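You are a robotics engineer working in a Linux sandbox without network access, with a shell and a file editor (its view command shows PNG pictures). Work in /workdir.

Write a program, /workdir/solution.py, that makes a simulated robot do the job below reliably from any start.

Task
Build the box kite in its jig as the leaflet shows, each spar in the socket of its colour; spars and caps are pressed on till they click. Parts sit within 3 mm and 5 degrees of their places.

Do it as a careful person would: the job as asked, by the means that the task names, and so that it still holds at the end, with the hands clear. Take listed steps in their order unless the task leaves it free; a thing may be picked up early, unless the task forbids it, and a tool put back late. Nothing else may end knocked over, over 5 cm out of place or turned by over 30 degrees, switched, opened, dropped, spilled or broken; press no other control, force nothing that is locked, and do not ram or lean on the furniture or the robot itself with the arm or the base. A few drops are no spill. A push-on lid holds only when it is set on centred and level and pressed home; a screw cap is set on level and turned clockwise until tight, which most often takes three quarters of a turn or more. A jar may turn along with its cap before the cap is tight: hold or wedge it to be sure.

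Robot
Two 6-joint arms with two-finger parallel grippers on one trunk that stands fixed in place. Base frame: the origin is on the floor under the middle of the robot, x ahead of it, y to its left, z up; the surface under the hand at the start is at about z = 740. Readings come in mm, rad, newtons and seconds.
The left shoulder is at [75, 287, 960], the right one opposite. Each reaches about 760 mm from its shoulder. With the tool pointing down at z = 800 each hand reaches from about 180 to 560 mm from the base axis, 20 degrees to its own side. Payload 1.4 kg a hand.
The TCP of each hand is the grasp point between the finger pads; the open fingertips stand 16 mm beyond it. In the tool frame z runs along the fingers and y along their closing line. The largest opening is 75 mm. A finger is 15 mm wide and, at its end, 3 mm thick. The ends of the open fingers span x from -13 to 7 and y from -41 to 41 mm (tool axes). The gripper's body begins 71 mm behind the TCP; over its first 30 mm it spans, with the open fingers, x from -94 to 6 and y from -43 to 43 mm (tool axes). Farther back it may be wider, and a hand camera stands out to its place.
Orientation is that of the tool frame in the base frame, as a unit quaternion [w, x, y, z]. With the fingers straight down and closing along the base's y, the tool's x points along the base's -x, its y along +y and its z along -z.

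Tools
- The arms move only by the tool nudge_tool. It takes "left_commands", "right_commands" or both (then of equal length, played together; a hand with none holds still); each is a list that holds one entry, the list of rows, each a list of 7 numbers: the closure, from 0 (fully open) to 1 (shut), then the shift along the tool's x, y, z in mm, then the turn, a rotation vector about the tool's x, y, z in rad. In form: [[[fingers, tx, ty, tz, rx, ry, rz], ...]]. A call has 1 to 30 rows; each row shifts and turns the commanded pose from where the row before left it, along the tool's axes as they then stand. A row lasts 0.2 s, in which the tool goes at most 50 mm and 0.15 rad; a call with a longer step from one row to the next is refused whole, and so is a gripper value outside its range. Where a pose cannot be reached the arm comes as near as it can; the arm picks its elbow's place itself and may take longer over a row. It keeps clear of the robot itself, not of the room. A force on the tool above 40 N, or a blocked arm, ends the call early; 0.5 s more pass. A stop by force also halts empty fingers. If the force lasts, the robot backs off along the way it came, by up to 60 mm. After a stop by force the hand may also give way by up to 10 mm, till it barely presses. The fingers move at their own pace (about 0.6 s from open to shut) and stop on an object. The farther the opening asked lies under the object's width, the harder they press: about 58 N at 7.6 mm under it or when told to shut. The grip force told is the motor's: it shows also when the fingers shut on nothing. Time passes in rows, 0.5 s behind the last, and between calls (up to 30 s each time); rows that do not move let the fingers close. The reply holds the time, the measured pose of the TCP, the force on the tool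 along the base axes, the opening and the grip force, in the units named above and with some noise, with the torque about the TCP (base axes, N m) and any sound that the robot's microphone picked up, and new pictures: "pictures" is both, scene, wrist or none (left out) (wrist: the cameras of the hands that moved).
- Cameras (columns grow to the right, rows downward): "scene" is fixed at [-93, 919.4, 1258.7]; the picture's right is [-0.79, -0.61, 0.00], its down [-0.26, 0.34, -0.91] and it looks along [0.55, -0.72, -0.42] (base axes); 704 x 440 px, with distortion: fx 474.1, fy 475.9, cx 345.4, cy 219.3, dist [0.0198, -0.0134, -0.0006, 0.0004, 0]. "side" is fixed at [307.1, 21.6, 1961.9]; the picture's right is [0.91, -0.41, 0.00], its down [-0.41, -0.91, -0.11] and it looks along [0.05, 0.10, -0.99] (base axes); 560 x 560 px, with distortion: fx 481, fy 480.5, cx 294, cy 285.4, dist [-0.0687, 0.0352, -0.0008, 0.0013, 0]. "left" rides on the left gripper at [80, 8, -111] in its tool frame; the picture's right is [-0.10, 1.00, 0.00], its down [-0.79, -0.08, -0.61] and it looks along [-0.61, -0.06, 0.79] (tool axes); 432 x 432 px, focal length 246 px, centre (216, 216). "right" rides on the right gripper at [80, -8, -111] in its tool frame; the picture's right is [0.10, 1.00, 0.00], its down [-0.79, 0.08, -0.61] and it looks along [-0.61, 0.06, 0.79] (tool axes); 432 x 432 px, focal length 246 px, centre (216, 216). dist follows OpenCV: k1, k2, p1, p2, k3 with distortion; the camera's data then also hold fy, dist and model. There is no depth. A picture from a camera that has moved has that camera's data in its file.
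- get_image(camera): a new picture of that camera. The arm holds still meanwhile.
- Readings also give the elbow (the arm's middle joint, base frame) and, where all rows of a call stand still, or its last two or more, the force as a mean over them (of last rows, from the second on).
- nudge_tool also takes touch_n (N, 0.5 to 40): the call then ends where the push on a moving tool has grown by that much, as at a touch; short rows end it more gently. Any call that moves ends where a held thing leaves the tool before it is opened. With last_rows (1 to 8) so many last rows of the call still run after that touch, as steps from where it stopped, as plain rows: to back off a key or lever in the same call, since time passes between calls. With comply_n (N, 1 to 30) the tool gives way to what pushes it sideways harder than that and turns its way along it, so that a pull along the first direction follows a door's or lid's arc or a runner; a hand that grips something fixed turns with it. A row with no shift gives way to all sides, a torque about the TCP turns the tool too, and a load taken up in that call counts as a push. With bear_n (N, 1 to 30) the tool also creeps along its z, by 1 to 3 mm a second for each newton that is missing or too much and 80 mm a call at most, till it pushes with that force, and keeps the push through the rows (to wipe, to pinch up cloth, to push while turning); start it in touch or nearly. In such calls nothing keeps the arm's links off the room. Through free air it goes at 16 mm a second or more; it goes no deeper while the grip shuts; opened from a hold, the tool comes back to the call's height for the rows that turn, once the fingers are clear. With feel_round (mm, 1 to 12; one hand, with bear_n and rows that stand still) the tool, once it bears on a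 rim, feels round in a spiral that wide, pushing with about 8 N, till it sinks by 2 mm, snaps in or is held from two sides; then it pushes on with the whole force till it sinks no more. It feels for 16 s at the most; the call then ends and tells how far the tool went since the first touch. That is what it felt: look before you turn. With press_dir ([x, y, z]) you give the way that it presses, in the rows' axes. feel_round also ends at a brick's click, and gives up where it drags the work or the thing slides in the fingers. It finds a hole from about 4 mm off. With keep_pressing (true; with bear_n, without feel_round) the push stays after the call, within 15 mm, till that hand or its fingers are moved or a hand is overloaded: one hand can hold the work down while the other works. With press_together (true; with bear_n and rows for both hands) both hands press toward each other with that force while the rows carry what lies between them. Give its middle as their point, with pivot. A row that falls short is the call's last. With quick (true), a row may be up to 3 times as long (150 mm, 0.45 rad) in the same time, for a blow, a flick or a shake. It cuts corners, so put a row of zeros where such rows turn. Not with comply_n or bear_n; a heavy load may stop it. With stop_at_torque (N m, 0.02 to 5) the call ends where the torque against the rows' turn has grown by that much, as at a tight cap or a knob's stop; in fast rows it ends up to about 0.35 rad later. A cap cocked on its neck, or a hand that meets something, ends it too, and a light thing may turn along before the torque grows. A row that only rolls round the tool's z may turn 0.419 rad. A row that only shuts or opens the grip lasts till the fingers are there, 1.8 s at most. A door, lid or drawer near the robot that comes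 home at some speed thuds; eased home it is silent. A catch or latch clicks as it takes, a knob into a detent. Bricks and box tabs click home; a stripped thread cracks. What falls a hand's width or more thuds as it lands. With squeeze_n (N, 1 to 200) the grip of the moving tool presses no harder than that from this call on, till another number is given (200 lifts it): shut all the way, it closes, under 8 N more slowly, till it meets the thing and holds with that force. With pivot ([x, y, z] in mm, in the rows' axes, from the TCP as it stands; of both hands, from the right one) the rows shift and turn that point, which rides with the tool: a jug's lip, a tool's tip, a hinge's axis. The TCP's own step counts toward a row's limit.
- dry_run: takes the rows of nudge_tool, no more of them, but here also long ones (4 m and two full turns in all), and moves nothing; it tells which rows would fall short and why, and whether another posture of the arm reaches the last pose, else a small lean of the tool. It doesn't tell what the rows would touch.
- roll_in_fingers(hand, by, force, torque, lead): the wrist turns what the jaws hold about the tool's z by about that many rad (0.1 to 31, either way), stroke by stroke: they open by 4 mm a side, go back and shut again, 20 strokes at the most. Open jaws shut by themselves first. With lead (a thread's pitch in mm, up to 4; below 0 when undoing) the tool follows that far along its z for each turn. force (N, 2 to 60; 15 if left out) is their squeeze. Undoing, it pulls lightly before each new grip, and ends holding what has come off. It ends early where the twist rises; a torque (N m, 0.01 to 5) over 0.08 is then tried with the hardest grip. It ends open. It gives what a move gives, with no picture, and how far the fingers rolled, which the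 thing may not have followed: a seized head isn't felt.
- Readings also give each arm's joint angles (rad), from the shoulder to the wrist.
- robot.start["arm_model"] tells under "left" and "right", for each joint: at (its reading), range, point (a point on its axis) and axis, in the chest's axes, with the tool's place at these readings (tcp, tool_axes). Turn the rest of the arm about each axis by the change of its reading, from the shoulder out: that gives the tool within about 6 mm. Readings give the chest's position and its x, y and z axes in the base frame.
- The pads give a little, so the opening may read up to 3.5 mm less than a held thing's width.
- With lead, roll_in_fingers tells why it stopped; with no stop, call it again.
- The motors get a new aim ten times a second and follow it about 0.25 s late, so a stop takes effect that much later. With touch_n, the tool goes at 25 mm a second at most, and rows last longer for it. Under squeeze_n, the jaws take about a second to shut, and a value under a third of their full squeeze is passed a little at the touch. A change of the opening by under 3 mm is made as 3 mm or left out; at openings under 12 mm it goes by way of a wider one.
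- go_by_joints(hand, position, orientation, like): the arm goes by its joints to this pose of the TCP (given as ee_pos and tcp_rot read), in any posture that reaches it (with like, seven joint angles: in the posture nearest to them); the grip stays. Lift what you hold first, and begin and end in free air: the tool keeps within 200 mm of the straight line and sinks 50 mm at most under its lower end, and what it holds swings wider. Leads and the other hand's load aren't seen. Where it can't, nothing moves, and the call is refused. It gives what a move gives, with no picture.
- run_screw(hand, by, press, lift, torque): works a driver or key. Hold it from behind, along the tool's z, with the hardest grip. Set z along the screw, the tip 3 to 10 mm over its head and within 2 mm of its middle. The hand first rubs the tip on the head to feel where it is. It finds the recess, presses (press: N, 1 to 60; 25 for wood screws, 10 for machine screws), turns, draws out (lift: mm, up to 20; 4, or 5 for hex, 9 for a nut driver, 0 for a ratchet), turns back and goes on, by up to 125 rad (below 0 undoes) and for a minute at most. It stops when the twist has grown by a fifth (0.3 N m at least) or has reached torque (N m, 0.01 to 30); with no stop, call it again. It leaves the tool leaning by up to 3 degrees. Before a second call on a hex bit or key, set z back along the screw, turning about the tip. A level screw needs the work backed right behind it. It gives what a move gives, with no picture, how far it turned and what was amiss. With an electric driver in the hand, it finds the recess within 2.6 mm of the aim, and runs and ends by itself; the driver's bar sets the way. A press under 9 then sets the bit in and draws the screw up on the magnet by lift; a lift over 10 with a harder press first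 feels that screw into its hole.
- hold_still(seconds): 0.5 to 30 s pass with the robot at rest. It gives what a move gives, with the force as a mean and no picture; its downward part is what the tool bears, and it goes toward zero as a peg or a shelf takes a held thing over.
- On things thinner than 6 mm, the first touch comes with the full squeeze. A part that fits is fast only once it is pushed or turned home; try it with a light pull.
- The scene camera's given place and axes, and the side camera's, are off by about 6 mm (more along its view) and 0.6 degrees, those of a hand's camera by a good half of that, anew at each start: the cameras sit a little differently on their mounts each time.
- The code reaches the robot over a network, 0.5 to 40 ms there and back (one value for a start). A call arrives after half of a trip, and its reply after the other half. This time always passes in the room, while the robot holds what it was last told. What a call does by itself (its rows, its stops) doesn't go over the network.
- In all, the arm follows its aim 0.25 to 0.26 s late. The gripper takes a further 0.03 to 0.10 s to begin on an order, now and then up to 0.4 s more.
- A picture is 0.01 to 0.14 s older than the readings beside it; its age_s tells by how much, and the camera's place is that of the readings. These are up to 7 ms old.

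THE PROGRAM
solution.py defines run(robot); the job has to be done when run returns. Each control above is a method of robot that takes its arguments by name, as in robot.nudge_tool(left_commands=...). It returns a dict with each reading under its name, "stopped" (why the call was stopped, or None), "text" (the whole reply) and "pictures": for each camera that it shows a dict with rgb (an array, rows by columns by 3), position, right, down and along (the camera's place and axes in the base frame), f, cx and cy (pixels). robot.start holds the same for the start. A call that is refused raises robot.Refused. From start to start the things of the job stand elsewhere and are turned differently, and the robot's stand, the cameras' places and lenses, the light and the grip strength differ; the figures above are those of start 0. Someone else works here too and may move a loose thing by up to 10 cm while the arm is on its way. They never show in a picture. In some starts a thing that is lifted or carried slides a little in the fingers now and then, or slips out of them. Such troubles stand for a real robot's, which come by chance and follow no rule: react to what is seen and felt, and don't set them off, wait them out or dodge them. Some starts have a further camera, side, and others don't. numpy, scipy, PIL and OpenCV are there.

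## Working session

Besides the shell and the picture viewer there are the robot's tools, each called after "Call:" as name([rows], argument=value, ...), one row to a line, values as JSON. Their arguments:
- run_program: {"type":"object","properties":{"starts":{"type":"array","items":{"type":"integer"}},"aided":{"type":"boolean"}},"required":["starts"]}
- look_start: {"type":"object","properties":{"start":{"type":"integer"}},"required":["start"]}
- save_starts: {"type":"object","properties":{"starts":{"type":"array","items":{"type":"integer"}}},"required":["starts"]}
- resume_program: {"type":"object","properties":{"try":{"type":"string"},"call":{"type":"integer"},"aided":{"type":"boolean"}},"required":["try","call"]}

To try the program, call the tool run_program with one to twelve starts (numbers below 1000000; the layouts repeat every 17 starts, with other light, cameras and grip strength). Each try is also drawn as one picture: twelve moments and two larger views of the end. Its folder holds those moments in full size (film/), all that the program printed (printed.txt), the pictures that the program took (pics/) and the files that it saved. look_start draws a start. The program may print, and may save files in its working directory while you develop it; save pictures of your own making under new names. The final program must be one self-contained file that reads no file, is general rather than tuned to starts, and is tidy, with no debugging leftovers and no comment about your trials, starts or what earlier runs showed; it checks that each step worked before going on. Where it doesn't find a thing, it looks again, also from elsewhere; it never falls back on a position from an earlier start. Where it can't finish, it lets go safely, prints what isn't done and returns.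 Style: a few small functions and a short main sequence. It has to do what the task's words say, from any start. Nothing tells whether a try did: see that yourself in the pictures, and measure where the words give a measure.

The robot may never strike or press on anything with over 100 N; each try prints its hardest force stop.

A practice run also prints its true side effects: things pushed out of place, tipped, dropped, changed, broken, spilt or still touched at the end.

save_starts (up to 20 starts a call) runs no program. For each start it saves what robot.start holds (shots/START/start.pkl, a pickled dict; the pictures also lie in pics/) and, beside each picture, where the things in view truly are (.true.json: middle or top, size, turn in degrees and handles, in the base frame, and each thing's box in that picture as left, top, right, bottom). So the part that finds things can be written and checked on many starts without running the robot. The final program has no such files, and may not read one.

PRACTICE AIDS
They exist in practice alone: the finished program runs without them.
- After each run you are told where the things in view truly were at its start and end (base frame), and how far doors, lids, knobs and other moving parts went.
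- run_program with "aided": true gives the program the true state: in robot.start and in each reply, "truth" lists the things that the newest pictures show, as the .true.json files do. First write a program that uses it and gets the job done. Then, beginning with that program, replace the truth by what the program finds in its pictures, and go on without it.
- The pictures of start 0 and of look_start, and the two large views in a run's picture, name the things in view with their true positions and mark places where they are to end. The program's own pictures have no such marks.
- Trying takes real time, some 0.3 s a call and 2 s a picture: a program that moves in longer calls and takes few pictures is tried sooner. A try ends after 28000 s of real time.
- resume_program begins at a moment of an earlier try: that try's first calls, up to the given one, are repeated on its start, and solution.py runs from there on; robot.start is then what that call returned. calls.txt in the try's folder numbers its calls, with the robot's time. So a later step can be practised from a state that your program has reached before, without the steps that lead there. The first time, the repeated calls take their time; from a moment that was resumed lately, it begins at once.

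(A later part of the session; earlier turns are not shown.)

```bash
cd /workdir; wc -l src/*.py; cat src/10_poses.py src/20_solids.py src/30_shapes.py
```

```text
  129 src/10_poses.py
  106 src/20_solids.py
  101 src/30_shapes.py
  139 src/40_seeing.py
   73 src/45_search.py
  143 src/50_arm.py
  146 src/60_bench.py
   95 src/65_calibrate.py
   85 src/70_find.py
  133 src/75_planning.py
  147 src/80_handling.py
  116 src/90_main.py
 1413 total
"""Builds the box kite in its jig.

The arms first learn their own errors by looking at the jig.  Every part is then
found in the hand cameras' pictures, fetched, lined up under the eye of the other
hand, put on and checked.  Lengths are in mm and angles in rad.
"""
import collections
import copy
import itertools

import cv2
import numpy as np
from numpy.linalg import inv, norm
from scipy import ndimage
from scipy.optimize import least_squares
from scipy.spatial import ConvexHull
from scipy.spatial.transform import Rotation


class Trouble(Exception):
    """A step did not work out."""


class NoWay(Trouble):
    """No free way was found, and nothing has moved."""


# ---------------------------------------------------------------- poses

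def shift(x=0.0, y=0.0, z=0.0):
    """Poses (4 x 4) that shift; arrays give stacks of poses."""
    steps = np.stack(np.broadcast_arrays(x, y, z), -1)
    poses = np.tile(np.eye(4), steps.shape[:-1] + (1, 1))
    poses[..., :3, 3] = steps
    return poses


def turn(axis, angle):
    """Poses that turn about the axis 'x', 'y' or 'z'."""
    i, j = {'x': (1, 2), 'y': (2, 0), 'z': (0, 1)}[axis]
    poses = np.tile(np.eye(4), np.shape(angle) + (1, 1))
    poses[..., i, i] = poses[..., j, j] = np.cos(angle)
    poses[..., j, i], poses[..., i, j] = np.sin(angle), -np.sin(angle)
    return poses


def from_step(step):
    """The pose for a shift and a rotation vector."""
    pose = shift(*step[:3])
    pose[:3, :3] = Rotation.from_rotvec(step[3:]).as_matrix()
    return pose


def as_step(pose):
    """The shift and rotation vector of a pose."""
    return np.concatenate([pose[..., :3, 3], Rotation.from_matrix(pose[..., :3, :3]).as_rotvec()], -1)


def apply(pose, points):
    """Points (n x 3) carried along by a pose or by each of a stack of poses."""
    return np.atleast_2d(points) @ pose[..., :3, :3].swapaxes(-1, -2) + pose[..., None, :3, 3]


def place(pose):
    return pose[..., :3, 3]


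def unit(vectors):
    return vectors / np.maximum(norm(vectors, axis=-1, keepdims=True), 1e-9)


def eased(a, b, count):
    """Steps from a to b that start and end gently."""
    return a + np.multiply.outer((1 - np.cos(np.linspace(0, np.pi, count + 1)[1:])) / 2, b - a)


def grid(*ranges):
    """Every combination of the ranges' values, as one flat array for each range."""
    return [values.ravel() for values in np.meshgrid(*ranges, indexing='ij')]


# ---------------------------------------------------------------- arm geometry

SIDES = {'left': 1, 'right': -1}
UPPER_ARM, FOREARM, WRIST, HAND = 264.0, (-60.0, 0.0, 245.0), 73.9, (44.1, 0.0, 166.4)
JOINT_AXES = np.array([[0, 0, 1], [0, 1, 0], [0, 1, 0], [0, 1, 0], [-1, 0, 0], [0, 0, -1.0]])
JOINT_LOW = np.array([-2.0, -1.53, 0.34, -1.53, -1.53, -2.05])
JOINT_HIGH = np.array([2.0, 2.05, 2.65, 1.53, 1.53, 2.05])
LINK_MASSES = {1: (1.47, (0, 0, 130)), 2: (0.98, (-54, 0, 122)), 3: (0.47, (-15, 0, 55)),
               4: (0.4, (0, 0, 35)), 5: (0.5, (10, 0, 80))}


def link_poses(base, joints):
    """The poses of an arm's six links and of its tool."""
    q = np.moveaxis(joints, -1, 0)
    steps = [base @ turn('z', q[0]), shift(20) @ turn('y', q[1]), shift(z=UPPER_ARM) @ turn('y', q[2]),
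             shift(*FOREARM) @ turn('y', q[3]), shift(z=WRIST) @ turn('x', -q[4]), turn('z', -q[5]),
             shift(*HAND)]
    return list(itertools.accumulate(steps, np.matmul))


def joints_for(base, tool):
    """The joint angles for tool poses, elbow up; a pose too far away leaves the elbow straight."""
    wrist = inv(base) @ tool @ inv(shift(*HAND))
    x, y, z = np.moveaxis(place(wrist), -1, 0)
    heading = np.arctan2(y, x)
    rest = turn('z', -heading) @ wrist
    pitch = np.arctan2(rest[..., 0, 2], rest[..., 2, 2]) % (2 * np.pi)
    out, up = np.hypot(x, y) - 20 - WRIST * np.sin(pitch), z - WRIST * np.cos(pitch)
    fore = norm(FOREARM)
    bend = np.arccos(np.clip((out**2 + up**2 - UPPER_ARM**2 - fore**2) / (2 * UPPER_ARM * fore), -1, 1))
    shoulder = np.arctan2(out, up) - np.arctan2(fore * np.sin(bend), UPPER_ARM + fore * np.cos(bend))
    elbow = bend - np.arctan2(FOREARM[0], FOREARM[2])
    return np.stack([heading, shoulder, elbow, pitch - shoulder - elbow,
                     np.arcsin(np.clip(rest[..., 1, 2], -1, 1)),
                     -np.arctan2(rest[..., 1, 0], rest[..., 1, 1])], -1)


def joint_torques(links, point, force):
    """What a force (N) at a point puts on each joint, in N m."""
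    levers = [np.cross(link[..., :3, :3] @ axis, point - place(link)) for link, axis in zip(links, JOINT_AXES)]
    return (np.stack(levers, -2) * np.asarray(force)[..., None, :]).sum(-1) / 1000


def weight_torques(joints):
    """What the arm's own weight puts on each joint."""
    links = link_poses(np.eye(4), joints)
    return sum(joint_torques(links, apply(links[k], middle)[..., 0, :], (0, 0, -9.81 * mass)) * (np.arange(6) <= k)
               for k, (mass, middle) in LINK_MASSES.items())
# ---------------------------------------------------------------- solids

class Solid:
    """A convex piece of a thing.  Its outline is sought in pictures only if it has a material."""

    def __init__(self, corners, material=None):
        self.corners, self.material = np.array(corners, float), material
        hull = ConvexHull(self.corners)
        self.faces = np.unique(hull.equations.round(5), axis=0)
        self.middle = self.corners.mean(0)
        self.radius = norm(self.corners - self.middle, axis=1).max()
        edges = []
        for i, k in np.ndindex(hull.neighbors.shape):
            j = hull.neighbors[i, k]
            if material and j > i and hull.equations[i, :3] @ hull.equations[j, :3] < 0.9999:
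                a, b = self.corners[np.delete(hull.simplices[i], k)]
                count = max(1, int(norm(b - a) / 2.5))
                edges += [(a + (b - a) * (n + 0.5) / count, unit(b - a), hull.equations[i, :3], hull.equations[j, :3])
                          for n in range(count)]
        self.edges = np.reshape(edges, (-1, 4, 3))

    def outline(self, eye):
        """The edge samples (point, direction, two face normals) that bound the solid as the eye sees it."""
        facing = np.einsum('nij,nj->ni', self.edges[:, 2:], eye - self.edges[:, 0]) > 0
        return self.edges[facing[:, 0] != facing[:, 1]]

    def distance(self, points):
        """How far points lie outside, at the least."""
        return (self.faces[:, :3] @ points.T + self.faces[:, 3:]).max(0)

    def hides(self, eye, points, grow):
        """Which points the solid, grown by so much, hides from the eye."""
        height = self.faces[:, :3] @ eye + self.faces[:, 3] - grow
        slope = (points - eye) @ self.faces[:, :3].T + 1e-12
        crossing = -height / slope
        return np.where(slope < 0, crossing, 0).max(1, initial=0) < np.where(slope > 0, crossing, 1).min(1, initial=1)


def lathe(profile, material=None, at=(0, 0)):
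    """A solid turned about an upright axis, from (radius, z) pairs."""
    angles = np.linspace(0, 2 * np.pi, 20 if material else 10, endpoint=False)
    return Solid([(at[0] + r * np.cos(a), at[1] + r * np.sin(a), z) for r, z in profile for a in angles], material)


def rod(radius, low, high, material=None, at=(0, 0)):
    return lathe([(radius, low), (radius, high)], material, at)


def block(x, y, z, material=None, yaw=0.0):
    """A box between pairs of bounds, turned about z."""
    return Solid(apply(turn('z', yaw), list(itertools.product(x, y, z))), material)


class Thing:
    """Solids that move together.  The pose is None while it isn't known."""

    def __init__(self, name, solids, pose=None):
        self.name, self.solids, self.pose = name, solids, pose
        corners = np.vstack([solid.corners for solid in solids])
        self.low, self.high = corners.min(0), corners.max(0)

    def at(self, pose):
        """A copy of the thing in another pose."""
        twin = copy.copy(self)
        twin.pose = pose
        return twin

    def distance(self, points, far):
        """How far points lie from the thing; only roughly where that is more than far."""
        back = inv(self.pose)
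        local = back[:3, :3] @ points.T + back[:3, 3:]
        gaps = np.maximum(self.low[:, None] - local, local - self.high[:, None]).max(0)
        near = gaps < far
        if near.any():
            gaps[near] = np.min([solid.distance(local.T[near]) for solid in self.solids], 0)
        return gaps

    def hides(self, eye, points, grow):
        back = inv(self.pose)
        eye, points = apply(back, eye)[0], apply(back, points)
        rays, hidden = unit(points - eye), np.zeros(len(points), bool)
        for solid in self.solids:
            way = solid.middle - eye
            near = way @ way - np.maximum(rays @ way, 0)**2 < (solid.radius + grow)**2
            if near.any():
                hidden[near] |= solid.hides(eye, points[near], grow)
        return hidden

    def outline(self, eye):
        """Points on the outline, the edge's direction and the outward direction at each, and their materials."""
        local_eye = apply(inv(self.pose), eye)[0]
        pieces = [solid.outline(local_eye) for solid in self.solids]
        materials = np.repeat([solid.material or '' for solid in self.solids], [len(piece) for piece in pieces])
        edges = np.concatenate(pieces) @ self.pose[:3, :3].T
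        return edges[:, 0] + place(self.pose), edges[:, 1], edges[:, 2] + edges[:, 3], materials

    def probes(self):
        """Points inside the thing, each with its material and a weight, by which to recognise it."""
        found = []
        for solid in self.solids:
            if solid.material not in (None, 'board'):
                length = np.ptp(solid.corners[:, 2])
                found += [(solid.middle + (0, 0, z * length), solid.material, 0.3 if solid.material == 'pale' else 1.0)
                          for z in ((-0.38, 0.38) if length > 40 else (0,))]
        total = sum(weight for _, _, weight in found)
        return [(point, material, weight / total) for point, material, weight in found]
# ---------------------------------------------------------------- the kit and the hands
# A part's origin is the middle of the end that goes on first, with z up as in the finished kite.
# The jig's origin lies between the mouths of the four sockets.

TABLE_Z, SOCKET_Z, SOCKET_DEPTH = 740.0, 770.0, 17.5
CORNERS = {'red': (-65, 65), 'blue': (65, 65), 'green': (65, -65), 'yellow': (-65, -65)}
HEIGHTS = {'spar': 257.0, 'cell': 75.0, 'tube': 60.0, 'cross': 16.0, 'cap': 21.0}
QUARTERS = np.arange(4) * np.pi / 2


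def cross_bars(top):
    """The bars of a cross.  It is their lit top faces that stand out in pictures."""
    return [bar for yaw in QUARTERS + np.pi / 4 for bar in (block((9, 85), (-5, 5), (top - 0.1, top), 'pale', yaw),
                                                           block((9, 85), (-4.8, 4.8), (top - 6, top - 0.2), None, yaw))]


def jig_solids():
    return ([rod(8.33, -14.5, 0, colour, at) for colour, at in CORNERS.items()] + cross_bars(-4)
            + [rod(10.45, -12, -1.8, 'black'), block((-90.1, 90.1), (-90.1, 90.1), (-14.7, -14.6), 'board'),
               block((-89, 89), (-89, 89), (-30, -15))])


def spar_solids(colour):
    return [lathe([(3, 0), (4.1, 1.5), (4.1, 18)], colour), rod(3.7, 10, 79, colour), rod(3.6, 79, 209, 'pale'),
            rod(3.7, 209, 253, colour), lathe([(3.6, 253), (3.6, 255), (2.5, 257)], 'pale')]


def cell_solids(colour):
    return ([rod(6.8, 0.5, 75, colour, at) for at in CORNERS.values()]
            + [block((64.3, 65.5), (-59, 59), (4, 73), colour, yaw) for yaw in QUARTERS])


def tube_solids(_):
    return [rod(6.8, 0.5, 60, 'pale')]


def cross_solids(_):
    return ([rod(8, 0.5, 15.5, 'black', at) for at in CORNERS.values()] + [rod(10.5, 3, 15.5, 'black')]
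            + cross_bars(11))


def cap_solids(_):
    return [lathe([(7.55, 0), (7.55, 14.7), (6.5, 18.2), (3.8, 20.3), (1, 21)], 'black')]


def rack_solids():
    return [block((-40, 40), (-100, 100), (0, 8), 'dark'), block((-12, 12), (-90, 90), (8, 56), 'dark')]


def board_solids():
    return [block((-83, 27), (-100, 100), (0, 8), 'dark')] + [rod(3.5, 8, 24, at=(0, y)) for y in (-66, -22, 22, 66)]


def finger_piece(sections):
    """Part of a finger from sections: z, back x, front x, how far the back recedes, thickness at the front."""
    return Solid([corner for z, back, front, recess, thick in sections
                  for corner in ((back, recess, z), (back, recess + 1.2, z), (front, 0, z), (front, thick, z))], 'black')


def limb(a, b, radius):
    """A rounded bar, and a row of balls (middle, radius) that fills it."""
    ways = unit(np.array([way for way in itertools.product((-1, 0, 1), repeat=3) if any(way)]))
    count = int(np.ceil(norm(np.subtract(b, a)) / max(radius, 4))) + 1
    return Solid(np.vstack([a + radius * ways, b + radius * ways])), np.c_[np.linspace(a, b, count), [radius] * count]


FINGER_SECTIONS = [(15.3, -5, 4.3, 0.1, 2.3), (13.3, -8.6, 7, 0.1, 2.3), (-12.7, -29.8, 7, 0.7, 6.9),
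                   (-26.5, -43, 7, 1.9, 12.7), (-54.4, -70, 7, 2, 24.2), (-68, -90, 7, 4, 24.5)]
FINGER = Thing('finger', [finger_piece(FINGER_SECTIONS[a:b]) for a, b in ((0, 3), (2, 4), (3, 6))])
FINGER_BALLS = np.vstack([limb(*bar)[1] for bar in (
    ((5, 1.5, 14), (5, 4, -12), 2), ((0, 1.5, 14), (-10, 3, -12), 2), ((-5, 1.5, 14), (-42, 1.5, -28), 2),
    ((-42, 3, -32), (-90, 4, -48), 4), ((2, 5, -14), (1, 19, -52), 6), ((-15, 5, -20), (-40, 10, -48), 6))])
PALM = Thing('palm', [block((-94, 8), (-60, 60), (-82, -65)), block((-80, -8), (-48, 48), (-125, -82))])
# link, the ends of a bar in the link's frame, its radius
LIMBS = [(1, (0, 0, 0), (0, 0, 264), 45), (2, (0, 0, 0), (-60, 0, 60), 45), (2, (-60, 0, 60), (-60, 0, 245), 38),
         (3, (0, 0, 0), (0, 0, 74), 36), (3, (-30, 0, 74), (-62, 0, 74), 36), (5, (0, 0, 10), (0, 0, 75), 34),
         (6, (-20, 0, -120), (75, 0, -120), 12), (6, (84, -8, -117), (84, 8, -117), 16)]
PALM_BALLS = np.vstack([limb((x, -39, -68), (x, 39, -68), 15)[1] for x in np.linspace(-82, -5, 5)])
SHELF = Thing('shelf', [block((-120, 170), (-435, 435), (805, 870)), rod(50, 870, 1700, at=(-70, 0))], np.eye(4))
SHOULDERS = Thing('shoulders', [rod(70, 870, 1100, at=(60, y)) for y in (-300, 300)], np.eye(4))
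TABLE = Thing('table', [block((210, 1000), (-1500, 1000), (700, TABLE_Z - 2))], np.eye(4))
KINDS = {'spar': spar_solids, 'cell': cell_solids, 'tube': tube_solids, 'cross': cross_solids, 'cap': cap_solids}


class Part(Thing):
    """A loose part of the kite.  Its `seat` is its pose in the jig's frame, once it is built in."""

    def __init__(self, kind, colour=None):
        super().__init__(colour + ' ' + kind if colour else kind, KINDS[kind](colour))
        self.kind, self.colour, self.height = kind, colour, HEIGHTS[kind]
        self.seat, self.last_seen, self.just_lost = None, None, False
        points = np.concatenate([solid.edges[:, 0] for solid in self.solids])
        self.skin = points[np.unique((points / 8).round(), axis=0, return_index=True)[1]]

    @property
    def middle(self):
        return place(self.pose @ shift(z=self.height / 2))

    def lose(self):
        if self.pose is not None:
            self.last_seen, self.just_lost, self.pose, self.seat = self.middle, True, None, None
```

```bash
cd /workdir; cat src/40_seeing.py src/45_search.py
```

```text
# ---------------------------------------------------------------- seeing

# log(R/G), log(G/B) and log brightness against the table's: the mean and the spread of each
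MATERIALS = {
    'red': ((1.15, 0.1, -0.4), (0.38, 0.25, 1.5)), 'yellow': ((0.2, 1.4, 0.0), (0.12, 0.42, 1.2)),
    'green': ((-0.6, 0.55, -0.4), (0.28, 0.22, 1.2)), 'blue': ((-0.38, -0.58, -0.35), (0.25, 0.3, 1.2)),
    'black': ((0.02, 0.03, -0.9), (0.1, 0.13, 0.55)), 'pale': ((0.165, 0.43, 0.27), (0.06, 0.09, 0.33)),
    'board': ((0.21, 0.42, 0.1), (0.06, 0.1, 0.35)), 'table': ((0.135, 0.29, -0.1), (0.06, 0.09, 0.6)),
    'dark': ((0.3, 0.23, -0.35), (0.08, 0.1, 0.45)), 'paper': ((0.02, 0.05, 0.6), (0.06, 0.08, 0.45))}


def likeness(tones, material):
    """How much tones look like a material, from 0 to 1."""
    mean, spread = MATERIALS[material]
    return np.exp(-0.5 * (((tones - np.float32(mean)) / np.float32(spread))**2).sum(-1))


def sample(image, pixels, how=cv2.INTER_LINEAR):
    return cv2.remap(image, pixels.astype(np.float32), None, how)


class View:
    """A hand camera's picture, with how the arms and the things stood when it was taken."""

    def __init__(self, arm, picture, arms):
        self.arm, self.rgb = arm, picture['rgb']
        self.focal, self.centre = picture['f'], np.array([picture['cx'], picture['cy']]) - 0.5
        self.stances = {each: (each.reading, each.play, each.gap) for each in arms}
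        self.lab = cv2.cvtColor(self.rgb.astype(np.float32) / 255, cv2.COLOR_RGB2Lab)
        self.refresh()

    def refresh(self):
        """Works out again all that depends on the arms' calibration."""
        joints = {arm: arm.true_joints(reading, play) for arm, (reading, play, _) in self.stances.items()}
        self.robot = [piece for arm in joints for piece in arm.body(joints[arm], self.stances[arm][2], arm is self.arm)]
        self.tool = link_poses(self.arm.base, joints[self.arm])[-1]
        self.camera = self.tool @ self.arm.mount
        red, green, blue = np.moveaxis(np.log(self.rgb / self.arm.cast + 6, dtype=np.float32), -1, 0)
        self.tones = np.stack([red - green, green - blue, (red + green + blue) / 3], -1)
        mean, spread = MATERIALS['table']
        wood = (abs(self.tones[..., :2] - mean[:2]) < spread[:2]).all(-1) & (self.tones[..., 2] > 3.7)
        self.tones[..., 2] -= np.percentile(self.tones[..., 2][wood], 60) if wood.sum() > 2000 else 4.8

    def project(self, points):
        local = apply(inv(self.camera), points)
        return local[:, :2] / np.maximum(local[:, 2:], 1e-3) * self.focal + self.centre

    def sees(self, points, things):
        """Which points are in the picture and hidden neither by the robot nor by these things."""
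        pixels = self.project(points)
        seen = ((pixels > 3) & (pixels < np.array(self.rgb.shape[1::-1]) - 4)).all(1)
        for thing, grow in [(piece, 1.5) for piece in self.robot] + [(thing, 0.4) for thing in things]:
            seen[seen] = ~thing.hides(place(self.camera), points[seen], grow)
        return seen

    def past(self, things):
        """A picture that is 1 where the camera looks past the robot and these things, and else 0."""
        rows, columns = self.rgb.shape[:2]
        down, right = grid(np.arange(3.5, rows, 8), np.arange(3.5, columns, 8))
        ends = apply(self.camera, 900 * np.c_[(np.c_[right, down] - self.centre) / self.focal, np.ones(len(down))])
        hidden = np.any([piece.hides(place(self.camera), ends, 5) for piece in self.robot + things], 0)
        return cv2.resize(np.float32(~hidden).reshape(rows // 8, -1), (columns, rows))

    def edges(self, thing, others, reach, slide):
        """Looks across the thing's visible outline, slid by some pixels, for edges of its colours.

        Gives the points, their outward directions in the picture, and rows of offsets with a score for each.
        """
        eye = place(self.camera)
        points, along, outward, materials = thing.outline(eye)
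        seen = self.sees(points + 1.5 * unit(eye - points), others) & ~thing.hides(eye, points, -0.15)
        points, along, outward, materials = points[seen], along[seen], outward[seen], materials[seen]
        steps = np.arange(-reach - 2, reach + 2.1, 0.5)
        if not len(points):
            return points, np.zeros((0, 2)), np.zeros((0, len(steps) - 8)), np.zeros((0, len(steps) - 8))
        pixels = self.project(points)
        lengthwise = unit(self.project(points + 0.1 * along) - pixels)
        across = lengthwise[:, ::-1] * (1, -1)
        across *= np.sign(((self.project(points + 0.1 * outward) - pixels) * across).sum(1))[:, None]
        lines = (pixels + slide)[:, None] + steps[:, None] * across[:, None]
        lab, tones = (sum(sample(image, lines + k * lengthwise[:, None], cv2.INTER_CUBIC) for k in (-1, 0, 1)) / 3
                      for image in (self.lab, self.tones))
        slope = norm((lab[:, 4:] + lab[:, 3:-1] - lab[:, 1:-3] - lab[:, :-4]) * (0.3, 0.5, 0.5), axis=2)
        before, here, after = slope[:, 1:-3], slope[:, 2:-2], slope[:, 3:-1]
        like = np.zeros(tones.shape[:2])
        for material in set(materials):
            like[materials == material] = likeness(tones[materials == material], material)
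        inside, outside = np.maximum(like[:, :-8], like[:, 1:-7]), like[:, 8:]
        scores = (here > before) * (here >= after) * np.clip((here - 1.5) / 6, 0, 1)
        scores *= 0.05 + 0.95 * np.sqrt(inside) * inside / (inside + outside + 0.02)
        offsets = steps[4:-4] + np.clip(0.25 * (before - after) / np.minimum(before - 2 * here + after, -1e-6), -1, 1)
        return points, across, offsets, scores

    def pull(self, points, across):
        """How many pixels along `across` each point's image goes for a millimetre along x, y and z."""
        local = apply(inv(self.camera), points)
        ways = np.c_[across, -(across * local[:, :2]).sum(1) / local[:, 2]] * self.focal / local[:, 2:]
        return ways @ self.camera[:3, :3].T


def fit(doubts, views, scene, reach=8.0, slack=0.7):
    """Moves things till their outlines lie on the edges in the views.

    A doubt is a thing, a frame, and how far the thing may be off along and round that frame's axes.  Each view
    may be off by `slack` pixels.  Each thing gets its `support`, the share of its outline that was found, `sighted`,
    the number of outline points in view, and its `doubt`, the covariance that is left in that frame.
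    """
    starts = [thing.pose for thing, _, _ in doubts]
    scale = np.concatenate([spread for _, _, spread in doubts]
                           + [(each, each, 0.2) for each in np.broadcast_to(slack, len(views))])
    first, state = 6 * len(doubts), np.zeros(len(scale))
    for span in [span for span in (reach, reach / 2, reach / 4) if span > 2] + [2.0]:
        rows = []
        for (i, (thing, frame, _)), (j, view) in itertools.product(enumerate(doubts), enumerate(views)):
            own = slice(first + 3 * j, first + 3 * j + 3)
            *slide, swell = state[own] * scale[own]
            points, across, offsets, scores = view.edges(thing, [t for t in scene if t is not thing], span, slide)
            pull = view.pull(points, across)
            effect = np.zeros((len(points), len(scale)))
            effect[:, 6 * i:6 * i + 3] = pull @ frame[:3, :3]
            effect[:, 6 * i + 3:6 * i + 6] = np.cross(points - place(frame), pull) @ frame[:3, :3]
            effect[:, own] = np.c_[across, np.ones(len(points))]
            rows.append((effect * scale, offsets - swell, scores, np.full(len(points), i),
                         np.full(len(points), 150 / (150 + len(points)))))
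        effect, offsets, scores, owner, share = map(np.concatenate, zip(*rows))
        change = np.zeros(len(scale))
        for width in np.geomspace(span / 2, max(span / 6, 0.6), 10):
            votes = scores * np.exp(-0.5 * ((offsets - (effect @ change)[:, None]) / width)**2)
            found = votes.sum(1) + 1e-9
            weighted = effect.T * share * found / (found + 0.3) / width**2
            information = weighted @ effect + np.eye(len(scale))
            change = np.linalg.solve(information, weighted @ ((votes * offsets).sum(1) / found) - state)
        state += change
        for i, (thing, frame, _) in enumerate(doubts):
            own = slice(6 * i, 6 * i + 6)
            thing.pose = frame @ from_step(state[own] * scale[own]) @ inv(frame) @ starts[i]
            thing.sighted = (owner == i).sum()
            thing.support = np.minimum(2.5 * found[owner == i], 1).sum() / (thing.sighted + 3)
            thing.doubt = (inv(information) * np.outer(scale, scale))[own, own]
# ---------------------------------------------------------------- searching the table

MAP_STEP = 3.0
MAP_X, MAP_Y = np.arange(190, 940, MAP_STEP), np.arange(-720, 720, MAP_STEP)


class Evidence:
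    """Maps of where, at some height over the table, the views agree on a material.  Known things are left out."""

    def __init__(self, views, known=()):
        self.views, self.maps = views, {}
        self.pictures = {None: [view.past([SHELF, *known]) for view in views]}

    def layers(self, material, height):
        """For each view its likeness to the material, laid out on the map, and how well it sees each place."""
        if material not in self.pictures:
            self.pictures[material] = [likeness(view.tones, material) for view in self.views]
        for view, like, clear in zip(self.views, self.pictures[material], self.pictures[None]):
            plane = inv(view.camera)[:3] @ [[0, MAP_STEP, MAP_X[0]], [MAP_STEP, 0, MAP_Y[0]], [0, 0, height], [0, 0, 1]]
            lens = np.array([[view.focal, 0, view.centre[0]], [0, view.focal, view.centre[1]], [0, 0, 1]])
            depth = np.float32(plane[2, 0] * np.arange(len(MAP_Y)) + plane[2, 1] * np.arange(len(MAP_X))[:, None]
                               + plane[2, 2])
            like, clear = (cv2.warpPerspective(image, lens @ plane, depth.shape[::-1],
                                               flags=cv2.INTER_LINEAR | cv2.WARP_INVERSE_MAP) for image in (like, clear))
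            yield like, clear * (depth > 60) * 400 / np.maximum(depth, 200)

    def map(self, material, height, tolerance):
        key = material, 4 * round(height / 4), tolerance
        if key not in self.maps:
            likes, weights = map(np.array, zip(*self.layers(material, key[1])))
            mean = (likes * weights).sum(0) / (weights.sum(0) + 0.7)
            mean = cv2.GaussianBlur(mean, (0, 0), 0.7) - cv2.blur(mean, (19, 19))
            self.maps[key] = ndimage.maximum_filter(mean, 1 + 2 * int(tolerance / MAP_STEP))
        return self.maps[key]

    def guesses(self, thing, rests, count, tolerance=3.0):
        """The likeliest poses of a thing, each one of the resting poses shifted over the table."""
        scores = np.zeros((len(rests), len(MAP_X), len(MAP_Y)), np.float32)
        for score, rest in zip(scores, rests):
            for point, material, weight in thing.probes():
                x, y, z = apply(rest, point)[0]
                score += weight * cv2.warpAffine(self.map(material, z, tolerance),
                                                 np.array([[1, 0, -y / MAP_STEP], [0, 1, -x / MAP_STEP]]),
                                                 score.shape[::-1], flags=cv2.INTER_NEAREST)
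            score[:] = cv2.GaussianBlur(score, (0, 0), 1)
        best = scores.max(0)
        peaks = np.argwhere((best == ndimage.maximum_filter(best, 9)) & (best > 0.03))
        peaks = sorted(peaks, key=lambda peak: -best[tuple(peak)])[:count]
        return [shift(MAP_X[i], MAP_Y[j]) @ rests[scores[:, i, j].argmax()] for i, j in peaks]


class Clutter:
    """Steep hills over all places that show neither the table nor a known thing, for the arms to keep clear of."""

    name, pose, SLOPE, TOP = 'clutter', np.eye(4), 2.5, TABLE_Z + 270

    def __init__(self, views, known):
        likes, weights = map(np.array, zip(*Evidence(views, known).layers('table', TABLE_Z)))
        strange = (ndimage.uniform_filter(((0.25 - likes) * weights).sum(0), 3) > 0.1) & (MAP_X > 280)[:, None]
        for cell in [thing for thing in known if 'cell' in thing.name]:
            spots = np.c_[np.argwhere(strange) * MAP_STEP + (MAP_X[0], MAP_Y[0]), [cell.middle[2]] * strange.sum()]
            strange[strange] = cell.distance(spots, 50) > 50          # its colour tints the table round it
        strange = ndimage.binary_opening(ndimage.binary_fill_holes(strange), np.ones((11, 11)))
        inside = ndimage.distance_transform_edt(strange) - ndimage.distance_transform_edt(~strange)
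        self.heights = TABLE_Z + 15 + self.SLOPE * MAP_STEP * inside

    def distance(self, points, far):
        cells = (points[:, :2] - (MAP_X[0], MAP_Y[0])).T / MAP_STEP
        over = points[:, 2] - ndimage.map_coordinates(self.heights, cells, order=0, mode='nearest')
        return np.maximum(over / np.hypot(1, self.SLOPE), points[:, 2] - self.TOP)

    def hides(self, eye, points, grow):
        return np.zeros(len(points), bool)
```

```bash
cd /workdir; cat src/50_arm.py src/60_bench.py
```

```text
# ---------------------------------------------------------------- an arm

CAMERA_MOUNTS = {'left': (80.3, 7.37, -111.8, -0.4967, -0.5475, 1.6015),
                 'right': (80.8, -7.6, -110.7, -0.534, -0.484, 1.4153)}
OPEN = 75.0
STIFFNESS = np.array([80, 80, 80, 10, 10, 10.0])               # N m a rad
FRICTION = np.array([5, 13, 11, 9, 8, 8]) / 1000               # how far a joint trails its command
PLAY = np.array([2.8, 2, 2, 1.7, 2.8, 1.5]) / 1000             # how far a link is free on either side of its motor
TAKE_UP = np.array([0.4, 0.2, 0.2, 0.2, 0.2, 0.2])             # N m that take up that play
SAG = np.array([0.7, 0.95, 0.6, 3, 3, 3]) / 1000               # rad a N m


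class Arm:
    """An arm with what is known of its errors.  `joints` are the links' true angles, `reading` the motors'."""

    def __init__(self, robot, side):
        self.robot, self.side = robot, side
        self.given_base = self.base = shift(60, 300 * SIDES[side], 960)
        self.mount = from_step(CAMERA_MOUNTS[side])
        self.offsets, self.sag, self.friction, self.cast = np.zeros(6), SAG, FRICTION, np.ones(3)
        self.reading, self.play = np.zeros(6), np.zeros(6)
        self.opening, self.load, self.grip = OPEN, None, None
        limbs = [(link, *limb(*bar)) for link, *bar in LIMBS]
        self.limbs = [(link, Thing(side + ' arm', [solid])) for link, solid, _ in limbs]
        self.limb_balls = [(link, balls[2 * (link == 1):]) for link, _, balls in limbs] + [(6, PALM_BALLS)]
        self.note(robot.start)

    def told_pose(self, reading):
        return link_poses(self.given_base, reading)[-1]

    def note(self, reply):
        """Takes in the readings of a reply."""
        tool = shift(*reply[self.side + '_ee_pos'])
        tool[:3, :3] = Rotation.from_quat(np.roll(reply[self.side + '_tcp_rot'], -1)).as_matrix()
        reading = joints_for(self.given_base, tool)
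        self.play = np.clip(self.play + (reading - self.reading) / PLAY, -1, 1)
        self.reading, self.gap, self.reply = reading, reply[self.side + '_finger_gap'], reply

    def true_joints(self, reading, play):
        """The links' angles.  `play` tells, from -1 to 1, which way each motor has last turned."""
        torques = weight_torques(reading) - STIFFNESS * FRICTION * play
        return reading + self.offsets + self.sag * torques + PLAY * np.clip(torques / TAKE_UP, -1, 1)

    @property
    def joints(self):
        return self.true_joints(self.reading, self.play)

    @property
    def tool(self):
        return link_poses(self.base, self.joints)[-1]

    def reach(self, tools):
        """The joint angles for tool poses, and how far these stay inside the joints' ranges."""
        joints = joints_for(self.base, tools)
        motors = joints - self.offsets
        return joints, np.minimum(motors - JOINT_LOW, JOINT_HIGH - motors).min(-1)

    def body(self, joints, gap, hand_only=False):
        """The arm as things that hide others and stand in the way."""
        links = link_poses(self.base, joints)
        hand = [FINGER.at(links[-1] @ np.diag([1, sign, 1, 1]) @ shift(y=gap / 2)) for sign in (1, -1)]
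        return hand + [PALM.at(links[-1])] + [thing.at(links[link]) for link, thing in self.limbs if not hand_only]

    def balls(self, joints, gap):
        """The middles and radii of balls that fill the arm."""
        fingers = [(6, (FINGER_BALLS + (0, gap / 2, 0, 0)) * (1, sign, 1, 1)) for sign in (1, -1)]
        links, groups = link_poses(self.base, joints), fingers + self.limb_balls
        return (np.concatenate([apply(links[link], balls[:, :3]) for link, balls in groups], -2),
                np.concatenate([balls[:, 3] for _, balls in groups]))

    def follow(self, path, forces=(0, 0, 0), **options):
        """Goes through rows of joint angles, leading each joint by its friction and pushing with the forces."""
        path = np.array(path)
        links = link_poses(self.base, path)
        drags = []
        for joints in path:
            self.drag, self.aim = np.clip(self.drag + (joints - self.aim) / 0.001, -1, 1), joints
            drags.append(self.drag)
        motors = 2 * path - self.offsets - self.true_joints(path - self.offsets, np.array(drags))
        push = joint_torques(links, place(links[-1]), forces) * (1 / STIFFNESS + self.sag)
        commands = motors + push + self.trim + self.friction * drags
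        return self.send(self.told_pose(np.clip(commands, JOINT_LOW, JOINT_HIGH)), **options)

    def glide(self, path, gain=0.35):
        """Follows a path through free air, comes to rest, and learns from how far each joint fell short."""
        before = self.joints
        self.follow([*path, path[-1]])
        short = gain * np.clip(self.aim - self.joints, -0.01, 0.01) * (abs(self.aim - before) > 0.001)
        self.trim, self.friction = self.trim + 0.55 * short, self.friction + 0.45 * short * self.drag
        self.aim = self.joints

    def line(self, goal, step):
        """Joint angles that take the tool straight to a pose, in steps of about so many mm."""
        start = link_poses(self.base, self.aim)[-1]
        move = as_step(inv(start) @ goal)
        count = int((norm(move[:3]) + 150 * norm(move[3:])) / step) + 2
        joints, room = self.reach(np.array([start @ from_step(part) for part in eased(0, move, count)]))
        if room.min() < -0.02:
            raise Trouble('the %s arm does not reach that far' % self.side)
        return joints

    def move(self, goal, step=8.0):
        self.glide(self.line(goal, step))

    def home_in(self, goal, points):
        """Comes straight down to a pose, again and again, till these points of the tool arrive right in line."""
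        for _ in range(6):
            self.move(shift(z=12) @ goal, 3)
            self.glide(self.line(goal, 1.5), gain=0.5)
            off = norm((apply(self.tool, points) - apply(goal, points))[:, :2], axis=1).max()
            print('%.1f' % off, end=' ')  # dev
            if off < 1.1:
                break

    def fingers(self, opening, **options):
        self.opening = opening
        self.send([self.command] * 3, **options)

    def rest(self):
        """Tells the arm to stay where it is, so that its command is known again."""
        self.command = self.told_pose(self.reading)
        turned = np.roll(Rotation.from_matrix(self.command[:3, :3]).as_quat(), 1)
        self.note(self.robot.go_by_joints(hand=self.side, position=place(self.command).tolist(), orientation=turned.tolist(),
                                          like=self.reply[self.side + '_joint angles']))
        self.aim, self.drag, self.trim = self.joints, np.zeros(6), np.zeros(6)

    def send(self, tools, **options):
        """Sends commanded tool poses as rows.  Gives the text of the replies."""
        rows, text = [], ''
        for tool in tools:
            step = as_step(inv(self.command) @ tool)
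            count = int(max(norm(step[:3]) / 48, norm(step[3:]) / 0.14)) + 1
            for between in [self.command @ from_step(step * (k + 1) / count) for k in range(count)]:
                rows.append([float(1 - self.opening / OPEN), *as_step(inv(self.command) @ between).tolist()])
                self.command = between
        for first in range(0, len(rows), 30):
            self.note(self.robot.nudge_tool(**{self.side + '_commands': [rows[first:first + 30]]}, **options))
            text += self.reply['text']
            if self.reply['stopped'] or 'out of reach' in self.reply['text']:
                print('STOP', self.reply['stopped'])  # dev
                self.rest()
                raise Trouble('the %s arm was stopped' % self.side)
        return text
# ---------------------------------------------------------------- moving about the bench

JOINT_REACH = np.array([500, 500, 400, 320, 320, 320.0])       # mm of travel that a rad counts for
RAISED = np.array([0, -0.25, 1.55, 1.3, 0, 0])                  # joint angles with the hand drawn up
BENT = 0.8                                                     # with a straighter elbow the readings are less true
MARGIN = 18.0                                                  # kept from everything while travelling


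def travel_length(a, b):
    return norm((a - b) * JOINT_REACH, axis=-1)


class Bench:
    """The two arms and all that is known of the things round them."""

    def __init__(self, robot):
        self.robot, self.random = robot, np.random.default_rng(1)
        self.arms = [Arm(robot, side) for side in SIDES]
        self.jig = Thing('jig', jig_solids())
        self.parts = ([Part('spar', colour) for colour in CORNERS] + [Part('cell', 'red'), Part('cell', 'yellow')]
                      + [Part(kind) for kind in ['cross'] + 4 * ['tube'] + 4 * ['cap']])
        self.furniture = {}

    def other(self, arm):
        return self.arms[arm is self.arms[0]]

    def scene(self, without=()):
        """Everything whose pose is known."""
        for arm in self.arms:
            if arm.load:
                arm.load.pose = arm.tool @ arm.grip
        return [thing for thing in [TABLE, SHELF, self.jig, *self.parts, *self.furniture.values()]
                if thing.pose is not None and thing not in without]

    def clearance(self, arm, joints, gap, things):
        """How far the arm stays from itself and from each thing, for rows of joint angles."""
        middles, radii = arm.balls(joints, gap)
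        links = link_poses(arm.base, joints)
        shoulder, elbow = place(links[1])[:, None], place(links[2])[:, None]
        off_axis = ((place(links[4]) - place(links[0])) * links[0][:, :3, 0]).sum(1)
        hand = middles[:, radii < 20] - shoulder
        along = np.clip((hand * unit(elbow - shoulder)).sum(-1, keepdims=True), -60, UPPER_ARM)
        off_arm = (norm(hand - along * unit(elbow - shoulder), axis=-1) - radii[radii < 20]).min(1)
        gaps = [np.minimum(off_arm - 45, off_axis - 70)]
        for thing in things:
            far = np.broadcast_to(radii + 35, middles.shape[:2]).ravel()
            gaps.append((thing.distance(middles.reshape(-1, 3), far).reshape(middles.shape[:2]) - radii).min(1))
        return np.minimum(gaps, 35)

    def part_clearance(self, part, poses, things):
        """For poses of a part, how far it stays from the things."""
        points = apply(poses, part.skin)
        return np.min([thing.distance(points.reshape(-1, 3), 35).reshape(points.shape[:2]).min(1) for thing in things], 0)

    def route(self, arm, start, goal, things, patience):
        """Joint angles to go through in straight lines, found by growing paths from both ends."""
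        def room(joints):
            gaps = self.clearance(arm, joints, max(arm.gap, arm.opening), things).min(0)
            if arm.load:
                poses = link_poses(arm.base, joints)[-1] @ arm.grip
                gaps = np.minimum(gaps, self.part_clearance(arm.load, poses, things + [SHOULDERS]))
            return gaps

        def advance(a, b):
            path = np.linspace(a, b, int(travel_length(a, b) / 12) + 2)
            needed = np.minimum(ends[0] + 0.1 * travel_length(path, start), ends[1] + 0.1 * travel_length(path, goal))
            tight = room(path) < np.minimum(needed, MARGIN)
            return path[tight.argmax() * 2 // 3] if tight.any() else b

        ends, trees = room(np.array([start, goal])) - 3, ([[start]], [[goal]])
        for attempt in range(patience):
            near, far = trees[attempt % 2], trees[1 - attempt % 2]
            path = near[self.random.integers(len(near))]
            if attempt:
                lure = path[-1] + self.random.random() * (RAISED - path[-1]) * (0, 1, 1, 1, 0.5, 0.5)
                lure += self.random.normal(0, 0.5 * self.random.random(), 6)
                path = path + [advance(path[-1], np.clip(lure, JOINT_LOW + 0.1, JOINT_HIGH - 0.1))]
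                if travel_length(path[-1], path[-2]) < 15:
                    continue
                near.append(path)
            rest = min(far, key=lambda other: travel_length(other[-1], path[-1]) * self.random.uniform(1, 2))
            if advance(path[-1], rest[-1]) is rest[-1]:
                stops, short = (rest + path[::-1] if attempt % 2 else path + rest[::-1]), [start]
                while len(stops) > 1:
                    skip = max(k for k in range(1, len(stops)) if k == 1 or advance(stops[0], stops[k]) is stops[k])
                    stops = stops[skip:]
                    short.append(stops[0])
                return short
        raise NoWay('the %s arm finds no free way' % arm.side)

    def travel(self, arm, goal, patience=400):
        """Takes an arm to these joint angles, round everything."""
        other = self.other(arm)
        things = self.scene([arm.load]) + other.body(other.joints, other.gap)
        stops = self.route(arm, arm.joints, goal, things, patience)
        for a, b in zip(stops, stops[1:]):
            arm.glide(eased(a, b, int(travel_length(a, b) / 30) + 3))

    def park(self, arm):
        goal = RAISED + (0.9 * SIDES[arm.side], 0, 0, 0, 0, 0)
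        if travel_length(arm.joints, goal) > 30:
            self.travel(arm, goal)

    def look(self, arm, joints=None):
        """A picture from a hand, after going to these joint angles."""
        if joints is not None:
            self.travel(arm, joints)
        arm.send([arm.command], pictures='wrist')
        self.other(arm).note(arm.reply)
        return View(arm, arm.reply['pictures'][arm.side], self.arms)

    def viewpoints(self, arm, target, distances, roll=0.5, through=()):
        """Random joint angles, clear of everything, from which the hand's camera sees a point; and its places."""
        def spread(low, high):
            return self.random.uniform(low, high, 4000)

        bearing = np.arctan2(*(target - place(arm.base))[1::-1])
        spots = place(arm.mount) + spread(*distances)[:, None] * unit(np.c_[spread(-0.45, -0.2), spread(-0.3, 0.3),
                                                                            spread(1, 1)])
        tools = (shift(*target) @ turn('z', bearing + spread(-1.6, 1.6)) @ turn('y', np.pi - spread(-0.5, 1.4))
                 @ turn('z', spread(-roll, roll)) @ shift(*-spots.T))
        (joints, room), eyes, other = arm.reach(tools), place(tools @ arm.mount), self.other(arm)
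        good, robot = (room > 0.05) & (joints[:, 2] > BENT), other.body(other.joints, other.gap)
        for thing in self.scene(through) + robot:
            good[good] = ~thing.hides(target, eyes[good], 0.5)
        if good.any():
            good[good] = self.clearance(arm, joints[good], OPEN, self.scene([arm.load]) + robot).min(0) > 25
        return joints[good], eyes[good]

    def observe(self, arm, point, count, distances, through=(), others=()):
        """Pictures of a point, from directions that differ from each other and from those of other eyes."""
        joints, eyes = self.viewpoints(arm, point, distances, 0.9, through)
        merit, views = np.minimum(eyes[:, 2] - TABLE_Z - 180, 0) / 150 - norm(eyes - point, axis=1) / 400, []
        for _ in range(min(count + 15, len(joints))):
            sines = [norm(np.cross(unit(eyes - point), unit(eye - point)), axis=1)
                     for eye in [*others, *(place(view.camera) for view in views)]]
            worth = merit - travel_length(joints, arm.joints) / 2500 + (np.min(sines, 0) if sines else 0)
            goal = joints[worth.argmax()]
            try:
                self.travel(arm, goal, patience=25)
                views.append(self.look(arm))
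            except NoWay:
                merit -= travel_length(joints, goal) < 350
            if len(views) == count:
                break
        return views
```

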